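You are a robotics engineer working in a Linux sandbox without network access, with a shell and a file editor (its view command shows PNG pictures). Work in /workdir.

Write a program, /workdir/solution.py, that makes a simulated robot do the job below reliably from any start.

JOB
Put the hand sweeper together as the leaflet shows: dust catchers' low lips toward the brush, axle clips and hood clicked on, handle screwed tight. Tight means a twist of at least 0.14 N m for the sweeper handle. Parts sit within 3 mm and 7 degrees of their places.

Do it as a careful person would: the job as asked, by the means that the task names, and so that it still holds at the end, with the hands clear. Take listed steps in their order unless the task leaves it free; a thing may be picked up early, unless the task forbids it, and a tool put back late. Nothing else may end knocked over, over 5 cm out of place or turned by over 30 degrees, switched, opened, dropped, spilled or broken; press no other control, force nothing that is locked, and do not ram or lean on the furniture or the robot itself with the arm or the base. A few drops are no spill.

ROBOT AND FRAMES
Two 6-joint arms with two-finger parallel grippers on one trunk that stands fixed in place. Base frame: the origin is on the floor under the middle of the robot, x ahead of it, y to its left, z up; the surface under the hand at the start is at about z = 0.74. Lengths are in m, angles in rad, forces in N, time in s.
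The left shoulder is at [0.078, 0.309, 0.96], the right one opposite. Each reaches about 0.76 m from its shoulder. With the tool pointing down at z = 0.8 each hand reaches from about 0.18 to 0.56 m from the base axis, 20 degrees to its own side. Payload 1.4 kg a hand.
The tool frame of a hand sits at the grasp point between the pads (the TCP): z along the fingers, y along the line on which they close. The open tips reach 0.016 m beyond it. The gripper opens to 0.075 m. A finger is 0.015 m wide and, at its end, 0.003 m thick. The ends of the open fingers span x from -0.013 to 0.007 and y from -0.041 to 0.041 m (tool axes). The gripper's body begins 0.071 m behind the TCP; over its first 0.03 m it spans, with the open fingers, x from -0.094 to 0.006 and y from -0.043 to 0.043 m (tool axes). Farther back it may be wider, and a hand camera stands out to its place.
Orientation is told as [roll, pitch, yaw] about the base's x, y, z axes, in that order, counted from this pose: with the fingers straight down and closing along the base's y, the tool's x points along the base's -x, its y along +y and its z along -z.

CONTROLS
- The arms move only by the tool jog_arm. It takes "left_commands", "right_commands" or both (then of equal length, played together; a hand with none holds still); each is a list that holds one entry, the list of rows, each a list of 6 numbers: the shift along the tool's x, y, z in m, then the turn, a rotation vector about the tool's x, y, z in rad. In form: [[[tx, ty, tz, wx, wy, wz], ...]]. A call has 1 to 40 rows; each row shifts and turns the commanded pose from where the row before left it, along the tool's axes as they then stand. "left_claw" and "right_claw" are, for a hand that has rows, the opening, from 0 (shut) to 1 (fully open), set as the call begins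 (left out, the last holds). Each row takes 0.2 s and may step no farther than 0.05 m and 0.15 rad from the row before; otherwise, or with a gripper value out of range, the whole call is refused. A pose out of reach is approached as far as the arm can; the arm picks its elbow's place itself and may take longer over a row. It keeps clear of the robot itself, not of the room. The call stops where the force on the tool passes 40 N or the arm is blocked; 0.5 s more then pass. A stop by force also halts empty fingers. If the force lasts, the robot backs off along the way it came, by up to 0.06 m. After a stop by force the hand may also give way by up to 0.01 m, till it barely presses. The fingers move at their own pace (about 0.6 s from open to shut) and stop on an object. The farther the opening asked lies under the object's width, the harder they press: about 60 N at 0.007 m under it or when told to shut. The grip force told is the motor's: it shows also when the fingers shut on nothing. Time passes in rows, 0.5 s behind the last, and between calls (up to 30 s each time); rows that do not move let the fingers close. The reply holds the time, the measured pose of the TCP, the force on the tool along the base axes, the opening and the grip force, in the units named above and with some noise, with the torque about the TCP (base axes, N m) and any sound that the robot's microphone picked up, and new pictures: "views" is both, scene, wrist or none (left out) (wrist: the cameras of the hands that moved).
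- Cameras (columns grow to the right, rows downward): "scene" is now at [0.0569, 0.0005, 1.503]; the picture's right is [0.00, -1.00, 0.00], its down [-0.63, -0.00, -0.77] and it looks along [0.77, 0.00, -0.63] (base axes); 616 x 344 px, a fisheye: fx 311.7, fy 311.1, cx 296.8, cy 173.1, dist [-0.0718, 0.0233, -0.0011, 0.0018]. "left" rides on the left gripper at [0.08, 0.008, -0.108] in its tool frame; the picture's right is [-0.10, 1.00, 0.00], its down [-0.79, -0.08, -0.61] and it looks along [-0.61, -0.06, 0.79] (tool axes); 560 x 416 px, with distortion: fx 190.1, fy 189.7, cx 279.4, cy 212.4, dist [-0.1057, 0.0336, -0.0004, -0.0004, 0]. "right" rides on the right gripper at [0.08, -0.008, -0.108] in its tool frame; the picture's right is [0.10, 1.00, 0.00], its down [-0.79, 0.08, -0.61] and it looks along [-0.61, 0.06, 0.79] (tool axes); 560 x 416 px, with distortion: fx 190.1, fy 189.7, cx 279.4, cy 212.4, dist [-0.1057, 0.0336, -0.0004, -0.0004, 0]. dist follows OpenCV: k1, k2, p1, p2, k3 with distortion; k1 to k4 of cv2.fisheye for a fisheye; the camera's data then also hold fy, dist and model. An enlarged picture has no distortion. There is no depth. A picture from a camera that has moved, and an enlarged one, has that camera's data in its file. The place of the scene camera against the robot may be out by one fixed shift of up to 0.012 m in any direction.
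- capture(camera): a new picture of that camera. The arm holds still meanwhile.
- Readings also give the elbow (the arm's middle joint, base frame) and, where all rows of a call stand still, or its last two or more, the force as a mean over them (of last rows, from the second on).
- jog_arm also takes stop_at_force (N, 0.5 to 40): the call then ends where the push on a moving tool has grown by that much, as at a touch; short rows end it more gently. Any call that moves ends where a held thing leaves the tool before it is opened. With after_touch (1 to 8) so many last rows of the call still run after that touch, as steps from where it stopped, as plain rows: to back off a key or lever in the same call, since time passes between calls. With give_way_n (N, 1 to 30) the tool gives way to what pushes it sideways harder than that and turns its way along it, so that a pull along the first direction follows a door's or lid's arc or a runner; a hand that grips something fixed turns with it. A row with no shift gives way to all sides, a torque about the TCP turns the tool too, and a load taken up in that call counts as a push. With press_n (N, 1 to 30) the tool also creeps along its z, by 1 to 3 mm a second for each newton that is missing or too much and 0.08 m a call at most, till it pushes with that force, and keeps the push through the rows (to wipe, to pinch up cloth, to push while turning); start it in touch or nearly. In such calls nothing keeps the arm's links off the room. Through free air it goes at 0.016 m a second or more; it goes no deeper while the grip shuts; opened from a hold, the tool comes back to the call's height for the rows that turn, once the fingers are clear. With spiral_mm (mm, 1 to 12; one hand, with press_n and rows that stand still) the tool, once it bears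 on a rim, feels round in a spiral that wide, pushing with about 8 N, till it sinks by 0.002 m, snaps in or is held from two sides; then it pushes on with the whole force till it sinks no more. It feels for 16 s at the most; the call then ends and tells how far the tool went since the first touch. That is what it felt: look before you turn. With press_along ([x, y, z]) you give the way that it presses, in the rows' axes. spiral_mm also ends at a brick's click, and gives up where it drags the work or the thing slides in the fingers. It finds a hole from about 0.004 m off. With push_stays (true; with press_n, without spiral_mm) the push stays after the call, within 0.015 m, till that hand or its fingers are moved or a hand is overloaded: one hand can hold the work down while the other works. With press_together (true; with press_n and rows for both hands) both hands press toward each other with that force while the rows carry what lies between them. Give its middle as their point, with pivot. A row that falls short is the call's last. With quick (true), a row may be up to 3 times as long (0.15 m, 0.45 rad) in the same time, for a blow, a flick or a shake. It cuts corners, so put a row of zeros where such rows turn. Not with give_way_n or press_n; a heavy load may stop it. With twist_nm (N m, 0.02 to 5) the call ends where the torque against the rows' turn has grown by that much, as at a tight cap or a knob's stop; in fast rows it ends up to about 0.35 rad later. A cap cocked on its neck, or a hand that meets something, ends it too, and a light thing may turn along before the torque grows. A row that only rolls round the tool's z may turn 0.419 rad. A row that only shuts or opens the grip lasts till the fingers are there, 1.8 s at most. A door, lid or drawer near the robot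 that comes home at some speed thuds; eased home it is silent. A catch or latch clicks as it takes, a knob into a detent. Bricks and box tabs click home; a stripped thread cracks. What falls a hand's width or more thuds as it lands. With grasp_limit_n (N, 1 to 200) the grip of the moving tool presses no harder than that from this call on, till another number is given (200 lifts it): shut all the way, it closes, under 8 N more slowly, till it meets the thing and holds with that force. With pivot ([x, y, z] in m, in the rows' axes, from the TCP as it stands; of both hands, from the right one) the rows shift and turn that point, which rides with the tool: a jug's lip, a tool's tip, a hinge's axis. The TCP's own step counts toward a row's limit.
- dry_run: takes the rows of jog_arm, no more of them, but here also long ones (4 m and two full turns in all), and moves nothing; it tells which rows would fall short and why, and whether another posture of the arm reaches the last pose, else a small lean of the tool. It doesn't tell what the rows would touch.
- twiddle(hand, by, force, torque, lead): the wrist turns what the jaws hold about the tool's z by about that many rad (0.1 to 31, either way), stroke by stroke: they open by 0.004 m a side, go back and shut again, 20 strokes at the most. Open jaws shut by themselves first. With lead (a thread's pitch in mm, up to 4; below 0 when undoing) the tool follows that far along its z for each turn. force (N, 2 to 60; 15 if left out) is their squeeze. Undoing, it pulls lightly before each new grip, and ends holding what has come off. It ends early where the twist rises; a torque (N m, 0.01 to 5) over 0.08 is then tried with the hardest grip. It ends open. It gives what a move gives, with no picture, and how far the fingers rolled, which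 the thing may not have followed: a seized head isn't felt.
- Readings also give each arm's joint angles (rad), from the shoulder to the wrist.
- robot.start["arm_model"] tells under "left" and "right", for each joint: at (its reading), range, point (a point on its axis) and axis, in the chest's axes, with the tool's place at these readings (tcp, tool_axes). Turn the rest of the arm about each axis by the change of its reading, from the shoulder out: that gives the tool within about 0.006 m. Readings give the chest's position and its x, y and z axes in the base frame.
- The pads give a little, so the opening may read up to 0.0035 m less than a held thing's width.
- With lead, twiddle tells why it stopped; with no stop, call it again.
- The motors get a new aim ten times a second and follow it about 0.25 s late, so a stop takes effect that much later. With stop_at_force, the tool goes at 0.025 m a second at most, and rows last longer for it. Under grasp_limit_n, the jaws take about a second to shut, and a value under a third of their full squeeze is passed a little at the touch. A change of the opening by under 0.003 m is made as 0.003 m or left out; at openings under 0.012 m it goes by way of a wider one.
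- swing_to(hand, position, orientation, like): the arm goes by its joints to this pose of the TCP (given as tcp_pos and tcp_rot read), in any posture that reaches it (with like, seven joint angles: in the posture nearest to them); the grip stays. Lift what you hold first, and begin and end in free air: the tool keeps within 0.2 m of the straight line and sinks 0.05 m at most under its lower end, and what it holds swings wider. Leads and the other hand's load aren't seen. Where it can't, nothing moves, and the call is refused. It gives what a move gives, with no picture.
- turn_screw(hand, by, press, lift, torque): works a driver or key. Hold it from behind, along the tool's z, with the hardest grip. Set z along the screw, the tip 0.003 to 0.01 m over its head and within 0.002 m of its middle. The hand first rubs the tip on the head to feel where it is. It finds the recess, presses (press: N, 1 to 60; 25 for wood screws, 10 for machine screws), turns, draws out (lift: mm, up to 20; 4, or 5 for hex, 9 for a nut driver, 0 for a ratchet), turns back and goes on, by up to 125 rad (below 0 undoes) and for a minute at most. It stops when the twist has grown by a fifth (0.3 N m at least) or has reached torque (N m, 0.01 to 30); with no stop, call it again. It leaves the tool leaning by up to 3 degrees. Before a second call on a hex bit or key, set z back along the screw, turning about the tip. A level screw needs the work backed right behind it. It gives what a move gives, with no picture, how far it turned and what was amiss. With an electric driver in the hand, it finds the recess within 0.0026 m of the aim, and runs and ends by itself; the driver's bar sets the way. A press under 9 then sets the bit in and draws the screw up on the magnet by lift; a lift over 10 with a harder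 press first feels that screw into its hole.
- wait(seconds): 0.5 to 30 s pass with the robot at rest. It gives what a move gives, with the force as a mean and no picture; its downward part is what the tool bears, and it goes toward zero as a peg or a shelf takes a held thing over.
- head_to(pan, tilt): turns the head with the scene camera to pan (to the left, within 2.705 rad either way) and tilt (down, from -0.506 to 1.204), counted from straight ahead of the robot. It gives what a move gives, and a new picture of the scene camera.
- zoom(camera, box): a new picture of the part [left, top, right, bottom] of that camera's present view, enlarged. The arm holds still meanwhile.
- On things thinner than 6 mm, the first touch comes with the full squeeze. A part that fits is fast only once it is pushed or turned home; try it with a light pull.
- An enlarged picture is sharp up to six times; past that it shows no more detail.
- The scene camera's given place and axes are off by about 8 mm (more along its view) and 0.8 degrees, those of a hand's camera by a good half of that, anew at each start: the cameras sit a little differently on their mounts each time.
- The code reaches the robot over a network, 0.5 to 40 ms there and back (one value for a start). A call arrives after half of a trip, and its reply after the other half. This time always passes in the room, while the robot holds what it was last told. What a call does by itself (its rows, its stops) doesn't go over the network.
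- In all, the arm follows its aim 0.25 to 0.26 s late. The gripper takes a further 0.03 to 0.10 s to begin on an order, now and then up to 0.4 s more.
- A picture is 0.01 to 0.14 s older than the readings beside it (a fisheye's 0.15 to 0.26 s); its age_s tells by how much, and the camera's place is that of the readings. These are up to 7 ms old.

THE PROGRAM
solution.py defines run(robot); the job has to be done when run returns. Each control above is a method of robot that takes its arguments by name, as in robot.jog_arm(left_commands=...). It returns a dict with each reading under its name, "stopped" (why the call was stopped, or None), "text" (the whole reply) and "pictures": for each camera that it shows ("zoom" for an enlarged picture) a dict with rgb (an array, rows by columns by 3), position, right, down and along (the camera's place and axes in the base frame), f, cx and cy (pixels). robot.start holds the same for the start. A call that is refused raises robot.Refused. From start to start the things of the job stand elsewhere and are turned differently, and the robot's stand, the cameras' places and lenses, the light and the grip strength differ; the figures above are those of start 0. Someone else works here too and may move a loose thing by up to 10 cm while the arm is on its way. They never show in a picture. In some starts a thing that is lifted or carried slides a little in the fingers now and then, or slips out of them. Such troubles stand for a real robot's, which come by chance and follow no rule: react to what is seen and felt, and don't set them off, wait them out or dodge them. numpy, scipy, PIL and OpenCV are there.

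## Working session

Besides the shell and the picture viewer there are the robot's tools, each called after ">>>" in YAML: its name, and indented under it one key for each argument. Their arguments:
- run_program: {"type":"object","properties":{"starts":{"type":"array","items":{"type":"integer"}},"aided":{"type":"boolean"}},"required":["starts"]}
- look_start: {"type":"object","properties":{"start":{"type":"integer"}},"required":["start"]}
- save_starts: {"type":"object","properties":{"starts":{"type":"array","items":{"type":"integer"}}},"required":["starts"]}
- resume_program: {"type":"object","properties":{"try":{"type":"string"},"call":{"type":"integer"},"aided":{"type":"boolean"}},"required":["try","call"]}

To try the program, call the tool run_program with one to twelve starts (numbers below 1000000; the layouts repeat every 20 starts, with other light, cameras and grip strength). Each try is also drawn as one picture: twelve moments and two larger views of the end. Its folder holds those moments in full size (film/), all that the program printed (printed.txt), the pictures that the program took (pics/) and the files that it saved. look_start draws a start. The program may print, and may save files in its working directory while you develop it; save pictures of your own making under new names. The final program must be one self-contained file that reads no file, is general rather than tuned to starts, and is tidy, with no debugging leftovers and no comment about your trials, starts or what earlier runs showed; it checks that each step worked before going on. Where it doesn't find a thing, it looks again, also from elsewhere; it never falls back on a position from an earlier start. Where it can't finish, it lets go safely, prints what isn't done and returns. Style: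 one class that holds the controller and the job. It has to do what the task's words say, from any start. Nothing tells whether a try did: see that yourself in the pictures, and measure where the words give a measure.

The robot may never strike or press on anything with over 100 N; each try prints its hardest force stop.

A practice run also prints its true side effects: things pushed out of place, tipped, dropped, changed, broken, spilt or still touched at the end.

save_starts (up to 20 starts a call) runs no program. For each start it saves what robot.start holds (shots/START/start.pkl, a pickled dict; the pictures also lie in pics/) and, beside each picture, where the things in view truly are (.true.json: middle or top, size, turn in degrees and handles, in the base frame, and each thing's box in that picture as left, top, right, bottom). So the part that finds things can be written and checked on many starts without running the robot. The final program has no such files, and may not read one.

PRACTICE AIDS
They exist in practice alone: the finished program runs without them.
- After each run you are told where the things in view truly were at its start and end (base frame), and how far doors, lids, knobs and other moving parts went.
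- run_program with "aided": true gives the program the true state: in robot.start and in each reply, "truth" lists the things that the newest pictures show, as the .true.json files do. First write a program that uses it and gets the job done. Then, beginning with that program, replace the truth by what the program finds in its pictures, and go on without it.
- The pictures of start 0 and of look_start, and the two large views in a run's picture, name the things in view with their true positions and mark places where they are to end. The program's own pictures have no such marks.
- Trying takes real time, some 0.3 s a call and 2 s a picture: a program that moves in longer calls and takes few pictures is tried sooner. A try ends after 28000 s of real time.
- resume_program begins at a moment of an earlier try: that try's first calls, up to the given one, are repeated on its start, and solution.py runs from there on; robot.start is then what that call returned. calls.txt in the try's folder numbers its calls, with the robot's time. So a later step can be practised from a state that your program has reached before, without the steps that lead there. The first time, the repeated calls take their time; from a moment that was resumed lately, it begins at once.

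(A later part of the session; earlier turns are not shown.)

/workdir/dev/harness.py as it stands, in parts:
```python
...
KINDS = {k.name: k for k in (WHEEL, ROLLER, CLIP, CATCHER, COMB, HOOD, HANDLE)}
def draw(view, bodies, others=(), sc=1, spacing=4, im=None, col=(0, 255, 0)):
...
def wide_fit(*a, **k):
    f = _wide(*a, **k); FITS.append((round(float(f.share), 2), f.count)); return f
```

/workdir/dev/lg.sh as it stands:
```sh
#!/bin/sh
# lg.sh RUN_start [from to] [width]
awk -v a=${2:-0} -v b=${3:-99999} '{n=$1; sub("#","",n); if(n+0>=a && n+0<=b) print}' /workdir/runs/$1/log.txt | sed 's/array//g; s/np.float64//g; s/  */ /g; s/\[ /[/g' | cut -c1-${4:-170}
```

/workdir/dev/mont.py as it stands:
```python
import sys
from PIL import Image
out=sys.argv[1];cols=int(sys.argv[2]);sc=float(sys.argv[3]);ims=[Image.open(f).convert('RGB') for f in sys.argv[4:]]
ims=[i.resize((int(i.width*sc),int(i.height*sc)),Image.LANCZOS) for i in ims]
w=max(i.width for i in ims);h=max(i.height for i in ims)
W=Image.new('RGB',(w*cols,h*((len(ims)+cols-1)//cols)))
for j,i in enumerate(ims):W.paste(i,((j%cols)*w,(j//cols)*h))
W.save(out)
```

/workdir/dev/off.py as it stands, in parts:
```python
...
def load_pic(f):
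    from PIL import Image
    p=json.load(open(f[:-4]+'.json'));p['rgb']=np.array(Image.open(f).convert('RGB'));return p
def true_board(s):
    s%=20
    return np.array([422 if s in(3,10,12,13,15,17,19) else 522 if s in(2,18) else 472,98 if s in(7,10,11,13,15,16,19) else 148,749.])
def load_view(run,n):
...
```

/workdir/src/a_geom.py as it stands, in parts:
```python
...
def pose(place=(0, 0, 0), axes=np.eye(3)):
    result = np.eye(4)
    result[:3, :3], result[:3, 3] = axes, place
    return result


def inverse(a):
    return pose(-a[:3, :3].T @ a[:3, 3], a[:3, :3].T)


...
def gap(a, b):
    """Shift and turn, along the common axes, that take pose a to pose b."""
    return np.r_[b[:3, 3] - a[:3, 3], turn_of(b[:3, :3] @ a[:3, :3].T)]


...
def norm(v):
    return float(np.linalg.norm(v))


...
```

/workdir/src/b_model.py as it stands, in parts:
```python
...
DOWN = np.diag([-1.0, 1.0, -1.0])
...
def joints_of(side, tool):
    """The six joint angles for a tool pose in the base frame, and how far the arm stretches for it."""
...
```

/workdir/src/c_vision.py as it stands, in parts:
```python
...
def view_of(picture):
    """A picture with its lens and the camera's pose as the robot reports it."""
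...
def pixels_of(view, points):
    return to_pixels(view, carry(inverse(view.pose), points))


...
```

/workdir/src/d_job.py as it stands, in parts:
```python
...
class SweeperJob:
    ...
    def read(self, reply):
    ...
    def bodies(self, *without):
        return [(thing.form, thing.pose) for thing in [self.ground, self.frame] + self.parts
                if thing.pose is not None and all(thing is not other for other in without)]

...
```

```bash
cd /workdir && cat > /tmp/a.py <<'E'
exec(open('/workdir/dev/off.py').read())
for x in (363,395,408):print(joints_of('left',pose((x,482,988),DOWN)))
import pickle
s=pickle.load(open(sorted(glob.glob('shots/*/start.pkl'))[0],'rb'))
for j in s['arm_model']['left']['joints'] if 'joints' in s['arm_model']['left'] else [s['arm_model']['left']]: print(j)
E
python3 /tmp/a.py; ls runs/028_start1/ck runs/031_start13/ck; grep -h "spotted" runs/028_start*/log.txt | grep "^#5" | sed 's/array//g; s/  */ /g' | sed "s/.*'axle clip', (\(.*\)'axle clip'/\1/" | cut -c1-200
```

```text
(array([ 0.48,  0.48,  0.95,  1.71,  0.  , -0.48]), 458.76664080524006)
(array([ 0.45,  0.63,  0.73,  1.79,  0.  , -0.45]), 482.2721812700008)
(array([ 0.43,  0.69,  0.61,  1.83,  0.  , -0.43]), 492.08955165287387)
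{'at': [-0.48887, 0.08919, 0.0, 1.76313, 1.28927, 1.58092, -0.48712], 'range': [[-2.58309, 3.01942], [-1.53589, 2.05949], [0.0, 0.0], [0.03491, 3.05433], [-1.53589, 1.53589], [0.03491, 3.10669], [-2.05949, 2.05949]], 'point': [[0.06, 0.3, -0.0409], [0.0777, 0.3094, 0.0], [0.0777, 0.3094, 0.0], [0.0984, 0.3204, 0.263], [0.3209, 0.4388, 0.2525], [0.3558, 0.4574, 0.1785], [0.3208, 0.4391, 0.1432]], 'axis': [[0.0, 0.0, -1.0], [-0.4697, 0.8828, 0.0], [0.0, 0.0, 0.0], [-0.4697, 0.8828, 0.0], [-0.4697, 0.8828, 0.0], [0.8828, 0.4697, 0.0], [0.0047, -0.009, 0.9999]], 'slides': [False, False, False, False, False, False, False], 'tcp': [0.2761, 0.4402, 0.0124], 'tool_axes': [[-1.0, -0.0019, 0.0047], [-0.0018, 1.0, 0.009], [-0.0047, 0.009, -0.9999]]}
runs/028_start1/ck:
102.pkl
126.pkl
131.pkl
134.pkl
137.pkl
32.pkl
55.pkl
77.pkl
9.pkl

runs/031_start13/ck:
9.pkl
[ 85.92, -245.4 , 7.3 , -0.04, -0.03, 90.03])), (, ([ 35.72, -245.53, 7.32, 0.01, 0. , 90.02]))]
[ 35.7 , -245.58, 7.3 , -0.03, 0.01, 90. ])), (, ([ 12.23, -151.11, 5.2 , -96.5 , 0.02, -1.1 ]))]
[ 35.68, -245.81, 7.31, -0.01, 0. , 90. ])), (, ([ 77.64, -136.69, 5.21, -96.41, -0.06, 172.58]))]
[ 85.77, -245.6 , 7.32, -0.01, 0. , 90.03])), (, ([-154.27, -158.27, 3.97, -123.02, 1.29, 89.73]))]
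[ 149.75, -237.69, 5.23, -96.49, -0.02, 102.21])), (, ([ 51.77, -216.19, 5.12, -57.71, 0.39, 65.55]))]
[ 125.3 , -275.24, 5.21, 96.5 , 0.01, 116.32])), (, ([154.13, -77.99, 5.2 , -96.5 , 0.05, 86.47]))]
[-121.97, -163.17, 5.21, -96.57, 0.02, 0.76])), (, ([ 105.38, -276.26, 5.21, 96.5 , 0.01, 115.1 ]))]
[ 71.11, -244.43, 5.21, -96.58, -0.02, 138.61])), (, ([ -25.57, -161.19, 5.2 , -96.5 , 0. , 5.32]))]
[ 126.85, -178.36, 5.23, -96.36, -0. , 133.56])), (, ([ 35.75, -245.35, 7.3 , -0.03, 0.02, 89.98]))]
[ 102.97, -259.04, 5.22, 96.5 , -0.06, 136.38])), (, ([ 35.76, -245.45, 7.3 , -0.02, 0.02, 90.02]))]
#548 t690 spotted [('brush comb', None), ('brush comb', None)]
#551 t697 spotted [('brush comb', ([ -69.83, -306.21, -0.1 , -93.12, 88.15, -50.78])), ('brush comb', None)]
#554 t705 spotted [('brush comb', None), ('brush comb', None)]
[ 136.47, -112.56, 5.2 , 96.44, -0.03, 82.08])), (, ([ 97.65, -275.51, 5.74, -54.84, -0.22, 135.23]))]
[ 134.7 , -218.94, 5.2 , 96.42, 0.03, 56.87])), (, ([ 35.79, -245.44, 7.3 , -0.03, 0.01, 90. ]))]
```

```bash
cd /workdir && python3 dev/mont.py /tmp/m.jpg 2 0.9 runs/028_start6/ov/0324.jpg runs/028_start6/ov/0327.jpg runs/028_start6/ov/0336.jpg runs/028_start6/ov/0344.jpg; dev/lg.sh 028_start6 315 346 200 | grep look
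```

```text
#316 t466 look left [(0.94, 453)] at [-63.86 -266.64 82.14] surprise [-1.24 1.86 -2.55 0.38 0.41 -0.23]
#318 t468 look left [(0.96, 416)] at [-63.89 -266.8 64.53] surprise [-0.72 0.14 -0.28 0.03 0.06 -0.02]
#322 t473 look left [(0.98, 366)] at [-63.68 -264.98 67.4 ] surprise [-0.35 0.23 -0.3 0.03 -0.03 -0.01]
#324 t478 look left [(0.57, 111), (0.44, 119)] at [55.49 0.08 93.22] surprise [-0.49 0.1 0.07 0.01 0.08 -0.02]
#327 t481 look left [(0.49, 101), (0.46, 101)] at [55.63 -0.12 81.42] surprise [-0.65 0.18 0.11 0.01 0.06 -0.01]
#336 t492 look left [(0.28, 136), (0.4, 92)] at [55.96 0. 81.86] surprise [-0.43 -0.02 -0.07 -0.01 0.01 -0.1 ]
#344 t502 look left [(0.25, 116), (0.28, 117)] at [57.17 -0.35 82.45] surprise [-0.49 0.06 -0.01 -0. 0. -0.08]
```

View /tmp/m.jpg

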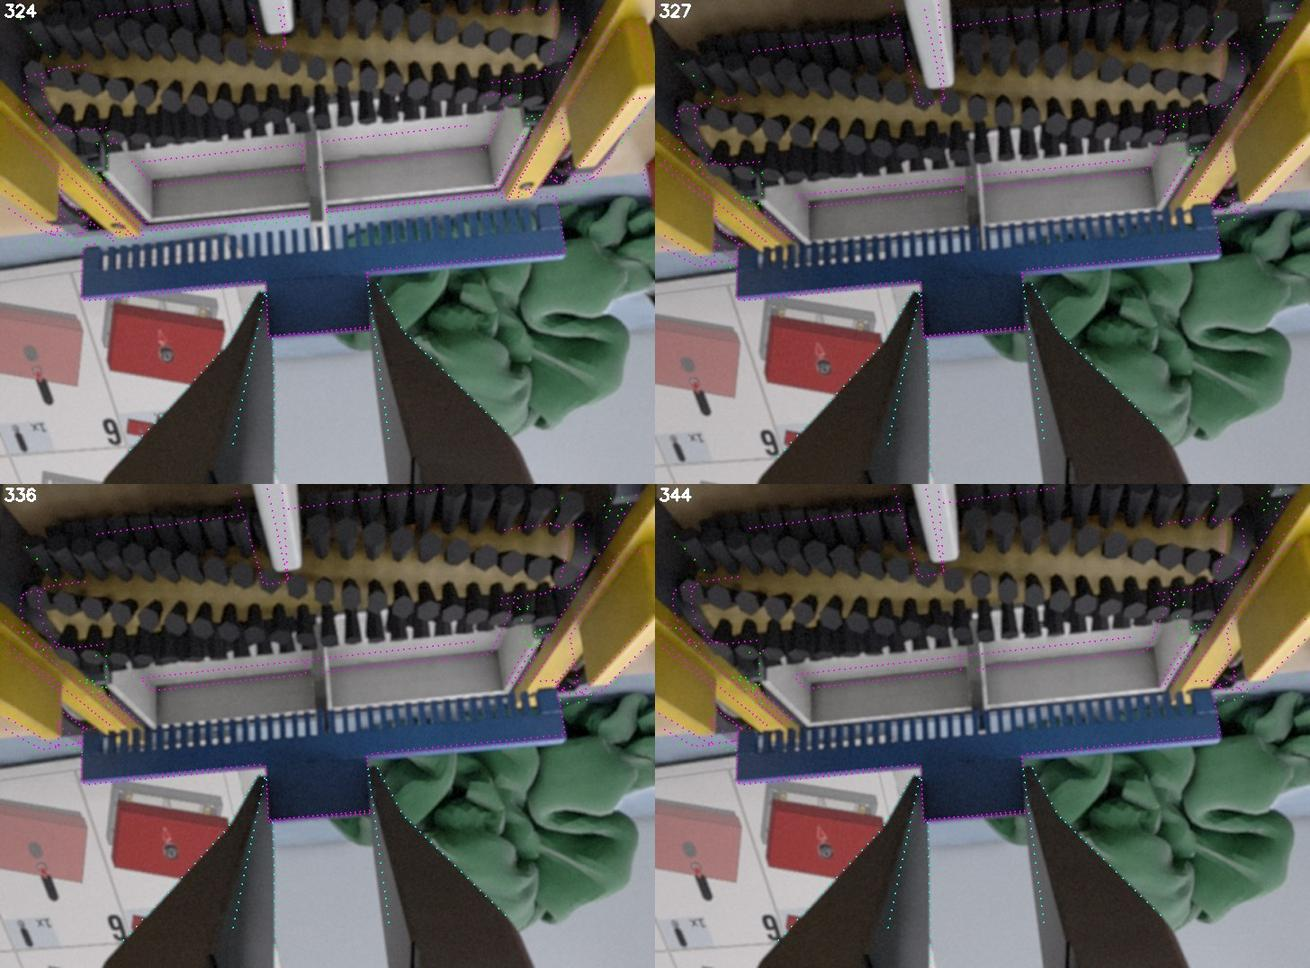

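```bash
cd /workdir && cat > /tmp/a.py <<'E'
exec(open('/workdir/dev/off.py').read())
def seated(v):
    F=v.bodies[1][1];S=[];O=[]
    for k,T in v.parts:
        if T is None:continue
        K=KINDS[k]
        (S if any(norm((F@g)[:3,3]-T[:3,3])<0.5 for g in K.goals) else O).append((k,K.form,T))
    return S,O
out=[]
for run,ns in (('028_start6',(324,327,336,344)),('028_start7',None),('028_start11',None),('028_start9',None)):
    L=open(f'runs/{run}/log.txt').read().split('\n')
    if ns is None:
        ns=[int(l.split()[0][1:]) for i,l in enumerate(L[:-3]) if ' look ' in l and 'frame [' in L[i+1] and l.count('), (')==1][:7]
    for n in ns:
        v=load_view(run,n);S,O=seated(v)
        tool=min(v.tools,key=lambda T:norm(T[:3,3]-v.pose[:3,3]))
        res=[]
        for name,use in (('old',()),('all',('wheel','brush roller','axle clip','dust catcher','brush comb','hood')),('prec',('axle clip','dust catcher','brush comb','hood'))):
            M=v.bodies[:2]+[(f,T) for k,f,T in S if k in use];R=[(f,T) for k,f,T in S if k not in use]+[(f,T) for k,f,T in O]
            fit=wide_fit(v,M,R,pose(tool[:3,3]),np.array([4,4,4,1,1,1.]))
            print(run,n,name,round(fit.share,2),fit.count,gap(tool,inverse(fit.motion)@tool),'sd',np.sqrt(np.diag(fit.doubt))[:3])
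        if run=='028_start6':
            v.pose=inverse(fit.motion)@v.pose
            im=draw(v,M,R,sc=1.3);cv2.imwrite(f'/tmp/c{n}.jpg',im);out.append(f'/tmp/c{n}.jpg')
os.system('python3 dev/mont.py /tmp/m.jpg 2 0.9 '+' '.join(out))
E
python3 /tmp/a.py
```

```text
028_start6 324 old 0.57 115 [ 1.48 -0.42  2.05 -0.34 -0.79  0.03] sd [0.57 0.67 0.26]
028_start6 324 all 0.7 962 [ 2.11 -0.84  2.02 -0.18 -0.47  0.34] sd [0.17 0.13 0.08]
028_start6 324 prec 0.74 770 [ 1.64 -0.86  2.01 -0.17 -0.65  0.37] sd [0.23 0.13 0.1 ]
028_start6 327 old 0.44 109 [ 1.93 -2.19 -0.8   1.4  -0.45 -0.55] sd [0.48 0.65 0.25]
028_start6 327 all 0.58 677 [ 2.69 -1.04  2.04 -0.26  0.46  0.34] sd [0.17 0.1  0.09]
028_start6 327 prec 0.68 458 [ 1.17 -1.65  2.    0.01 -0.04  0.07] sd [0.2  0.13 0.09]
028_start6 336 old 0.23 96 [ 0.26  0.38 -0.48  0.13 -0.16 -0.12] sd [0.62 0.87 0.44]
028_start6 336 all 0.58 678 [ 2.11 -1.93  1.95 -0.21  0.49  0.14] sd [0.17 0.1  0.09]
028_start6 336 prec 0.66 463 [ 0.57 -2.49  1.95  0.02 -0.01 -0.12] sd [0.2  0.13 0.1 ]
028_start6 344 old 0.37 103 [ 1.62 -2.63 -0.61  1.12 -0.48 -0.58] sd [0.54 0.7  0.28]
028_start6 344 all 0.57 672 [ 2.19 -2.11  2.09 -0.27  0.54  0.11] sd [0.18 0.1  0.09]
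028_start6 344 prec 0.69 467 [ 0.53 -2.73  2.1  -0.01 -0.02 -0.16] sd [0.19 0.13 0.09]
028_start7 230 old 0.13 12 [ 0.    0.27  0.83  0.19  0.04 -0.01] sd [4.   3.9  3.04]
028_start7 230 all 0.13 12 [ 0.    0.27  0.83  0.19  0.04 -0.01] sd [4.   3.9  3.04]
028_start7 230 prec 0.13 12 [ 0.    0.27  0.83  0.19  0.04 -0.01] sd [4.   3.9  3.04]
028_start7 452 old 0.22 78 [-3.9  -5.71  8.49 -0.03  0.34 -0.34] sd [0.92 1.02 0.35]
028_start7 452 all 0.62 810 [-6.54  2.1  -4.9  -0.22 -0.48  0.02] sd [0.12 0.08 0.07]
028_start7 452 prec 0.67 647 [-6.51  2.13 -4.89 -0.23 -0.49  0.06] sd [0.13 0.09 0.07]
028_start7 455 old 0.31 70 [ 2.02  0.46 -4.94  0.33 -0.3  -0.04] sd [0.75 0.94 0.22]
028_start7 455 all 0.7 610 [-7.26  1.88 -5.18 -0.15  0.2   0.12] sd [0.13 0.07 0.07]
028_start7 455 prec 0.79 588 [-7.26  1.82 -5.18 -0.15  0.2   0.12] sd [0.12 0.07 0.07]
028_start7 470 old 0.17 114 [-0.52 -4.34 -0.29 -0.54  0.69  0.24] sd [0.64 0.76 0.53]
028_start7 470 all 0.62 622 [-7.66  2.   -4.99 -0.12  0.19 -0.18] sd [0.12 0.08 0.07]
028_start7 470 prec 0.74 596 [-7.69  1.91 -4.97 -0.1   0.2  -0.12] sd [0.11 0.07 0.07]
028_start7 475 old 0.56 155 [-3.74  0.05 -5.15  0.36 -0.14  0.66] sd [0.33 0.67 0.19]
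028_start7 475 all 0.61 616 [-7.62  1.39 -5.32 -0.16  0.21 -0.13] sd [0.13 0.08 0.07]
028_start7 475 prec 0.75 587 [-7.62  1.36 -5.32 -0.16  0.21 -0.13] sd [0.12 0.07 0.07]
028_start7 491 old 0.22 64 [-0.75 -0.33 -1.6  -0.13  0.03 -0.05] sd [0.98 0.87 0.29]
028_start7 491 all 0.6 613 [-7.47  1.68 -3.34 -0.12  0.35  0.15] sd [0.13 0.07 0.08]
028_start7 491 prec 0.72 587 [-7.42  1.68 -3.37 -0.11  0.35  0.16] sd [0.13 0.07 0.07]
028_start7 504 old 0.41 103 [-4.2  -0.56 -2.89  0.75  0.24 -0.25] sd [0.88 0.79 0.18]
028_start7 504 all 0.6 621 [-7.09  1.89 -3.18  0.03  0.35  0.29] sd [0.11 0.07 0.06]
028_start7 504 prec 0.75 602 [-7.09  1.86 -3.18  0.04  0.35  0.3 ] sd [0.11 0.06 0.06]
028_start11 279 old 0.39 220 [-0.18 -0.18  0.76 -0.44  0.33  0.2 ] sd [0.83 0.83 0.55]
028_start11 279 all 0.63 970 [-1.84  0.14 -3.25 -0.21 -0.33  0.57] sd [0.17 0.08 0.08]
028_start11 279 prec 0.69 797 [-1.58  0.13 -3.24 -0.19 -0.28  0.55] sd [0.21 0.09 0.08]
028_start11 286 old 0.39 82 [-2.04 -0.54 -1.96  0.62 -0.39 -0.49] sd [0.57 0.8  0.45]
028_start11 286 all 0.52 556 [-0.54 -0.12 -4.53 -0.19  0.33  0.44] sd [0.14 0.08 0.1 ]
028_start11 286 prec 0.66 484 [-0.52 -0.13 -4.54 -0.13  0.43  0.49] sd [0.14 0.08 0.11]
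028_start11 296 old 0.46 89 [ 0.41 -0.48 -3.97 -0.39  0.22  0.37] sd [0.51 0.69 0.35]
028_start11 296 all 0.55 602 [ 0.23 -0.46 -3.37 -0.17  0.2   0.27] sd [0.14 0.08 0.09]
028_start11 296 prec 0.63 444 [ 0.08 -0.5  -3.23 -0.06  0.25  0.35] sd [0.14 0.09 0.1 ]
028_start11 310 old 0.33 94 [-0.42  0.42 -4.04 -0.53  0.41  0.08] sd [0.44 0.61 0.32]
028_start11 310 all 0.51 613 [-0.46  0.15 -3.59 -0.16  0.04  0.25] sd [0.13 0.08 0.08]
028_start11 310 prec 0.6 436 [-0.51  0.15 -3.47 -0.09  0.17  0.36] sd [0.14 0.1  0.09]
028_start11 426 old 0.06 16 [-0.01  0.   -0.01  0.    0.   -0.  ] sd [3.73 4.   3.41]
028_start11 426 all 0.52 129 [-2.14  0.76 -0.25 -0.02 -0.56  0.06] sd [2.27 1.25 1.77]
028_start11 426 prec 0.52 129 [-2.14  0.76 -0.25 -0.02 -0.56  0.06] sd [2.27 1.25 1.77]
028_start9 415 old 0.55 168 [-0.05 -0.17  0.04  0.04 -0.06  0.09] sd [0.56 0.74 0.23]
028_start9 415 all 0.63 387 [ 0.22  0.7  -0.13 -0.06  0.1  -0.26] sd [0.18 0.1  0.07]
028_start9 415 prec 0.67 377 [ 0.43  0.81 -0.15 -0.07 -0.11 -0.11] sd [0.16 0.1  0.06]
```

View /tmp/m.jpg

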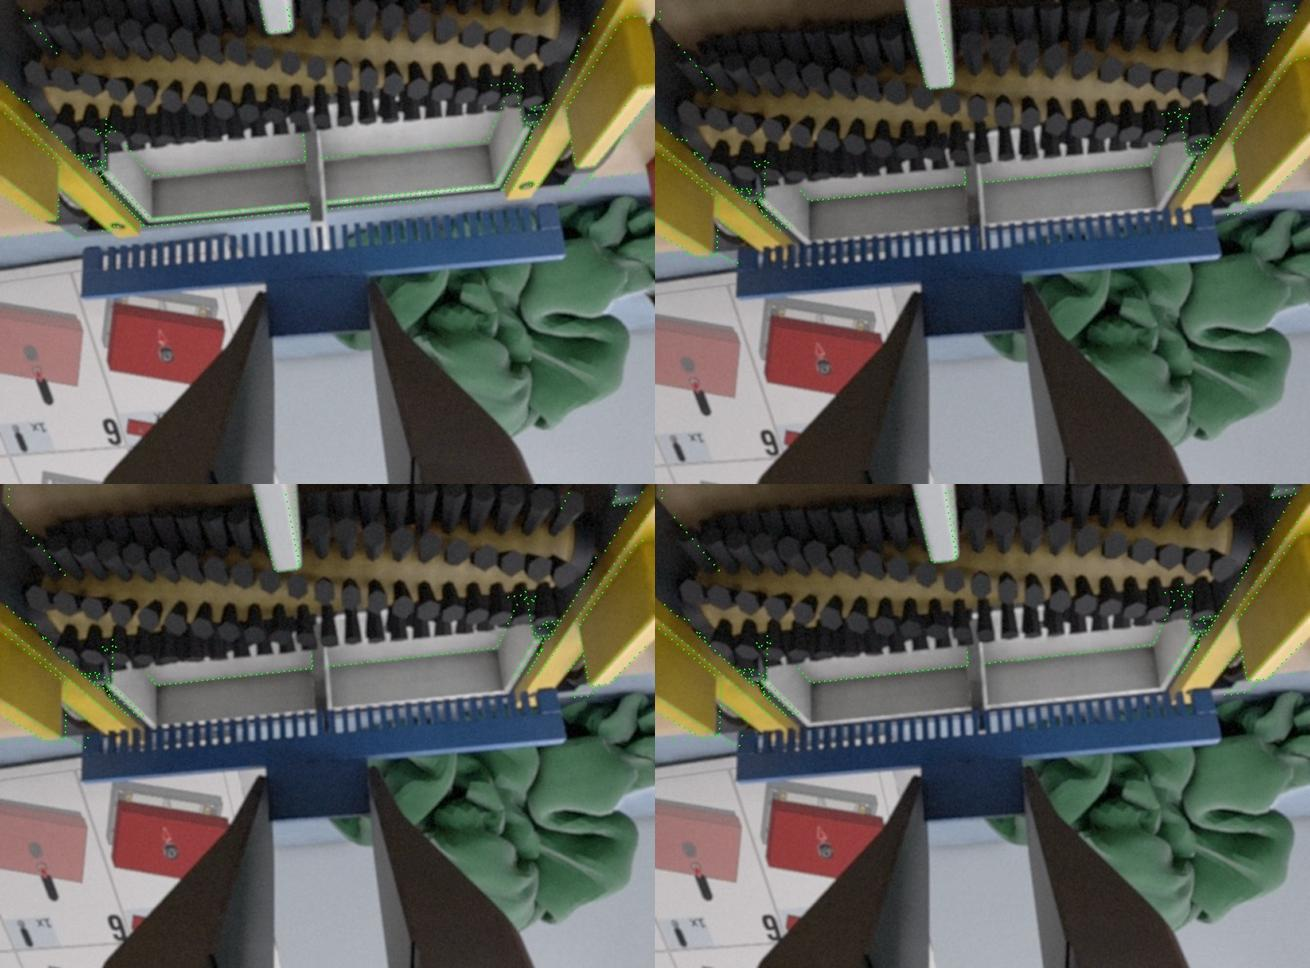

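```bash
cd /workdir && ls runs/031_start14/pics | head; cat > /tmp/a.py <<'E'
exec(open('/workdir/dev/off.py').read())
ims=[]
for s in (14,13):
    f=sorted(glob.glob(f'runs/031_start{s}/pics/*scene.png'))[0]
    v=view_of(load_pic(f));v.pose=inverse(pose(true_board(s)))@v.told
    im=draw(v,[],sc=2)
    for y,c in ((-450,(0,255,0)),(-530,(0,0,255)),(-600,(255,0,0)),(-700,(0,255,255))):
        for u in pixels_of(v,[(x,y,-9) for x in range(-250,400,10)]):cv2.circle(im,tuple((u*2).astype(int)),1,c,-1)
    ims.append(im)
cv2.imwrite('/tmp/m.jpg',np.vstack(ims))
E
python3 /tmp/a.py
```

```text
000_left.json
000_left.png
000_right.json
000_right.png
000_scene.json
000_scene.png
003_scene.json
003_scene.png
004_zoom.json
004_zoom.png
```

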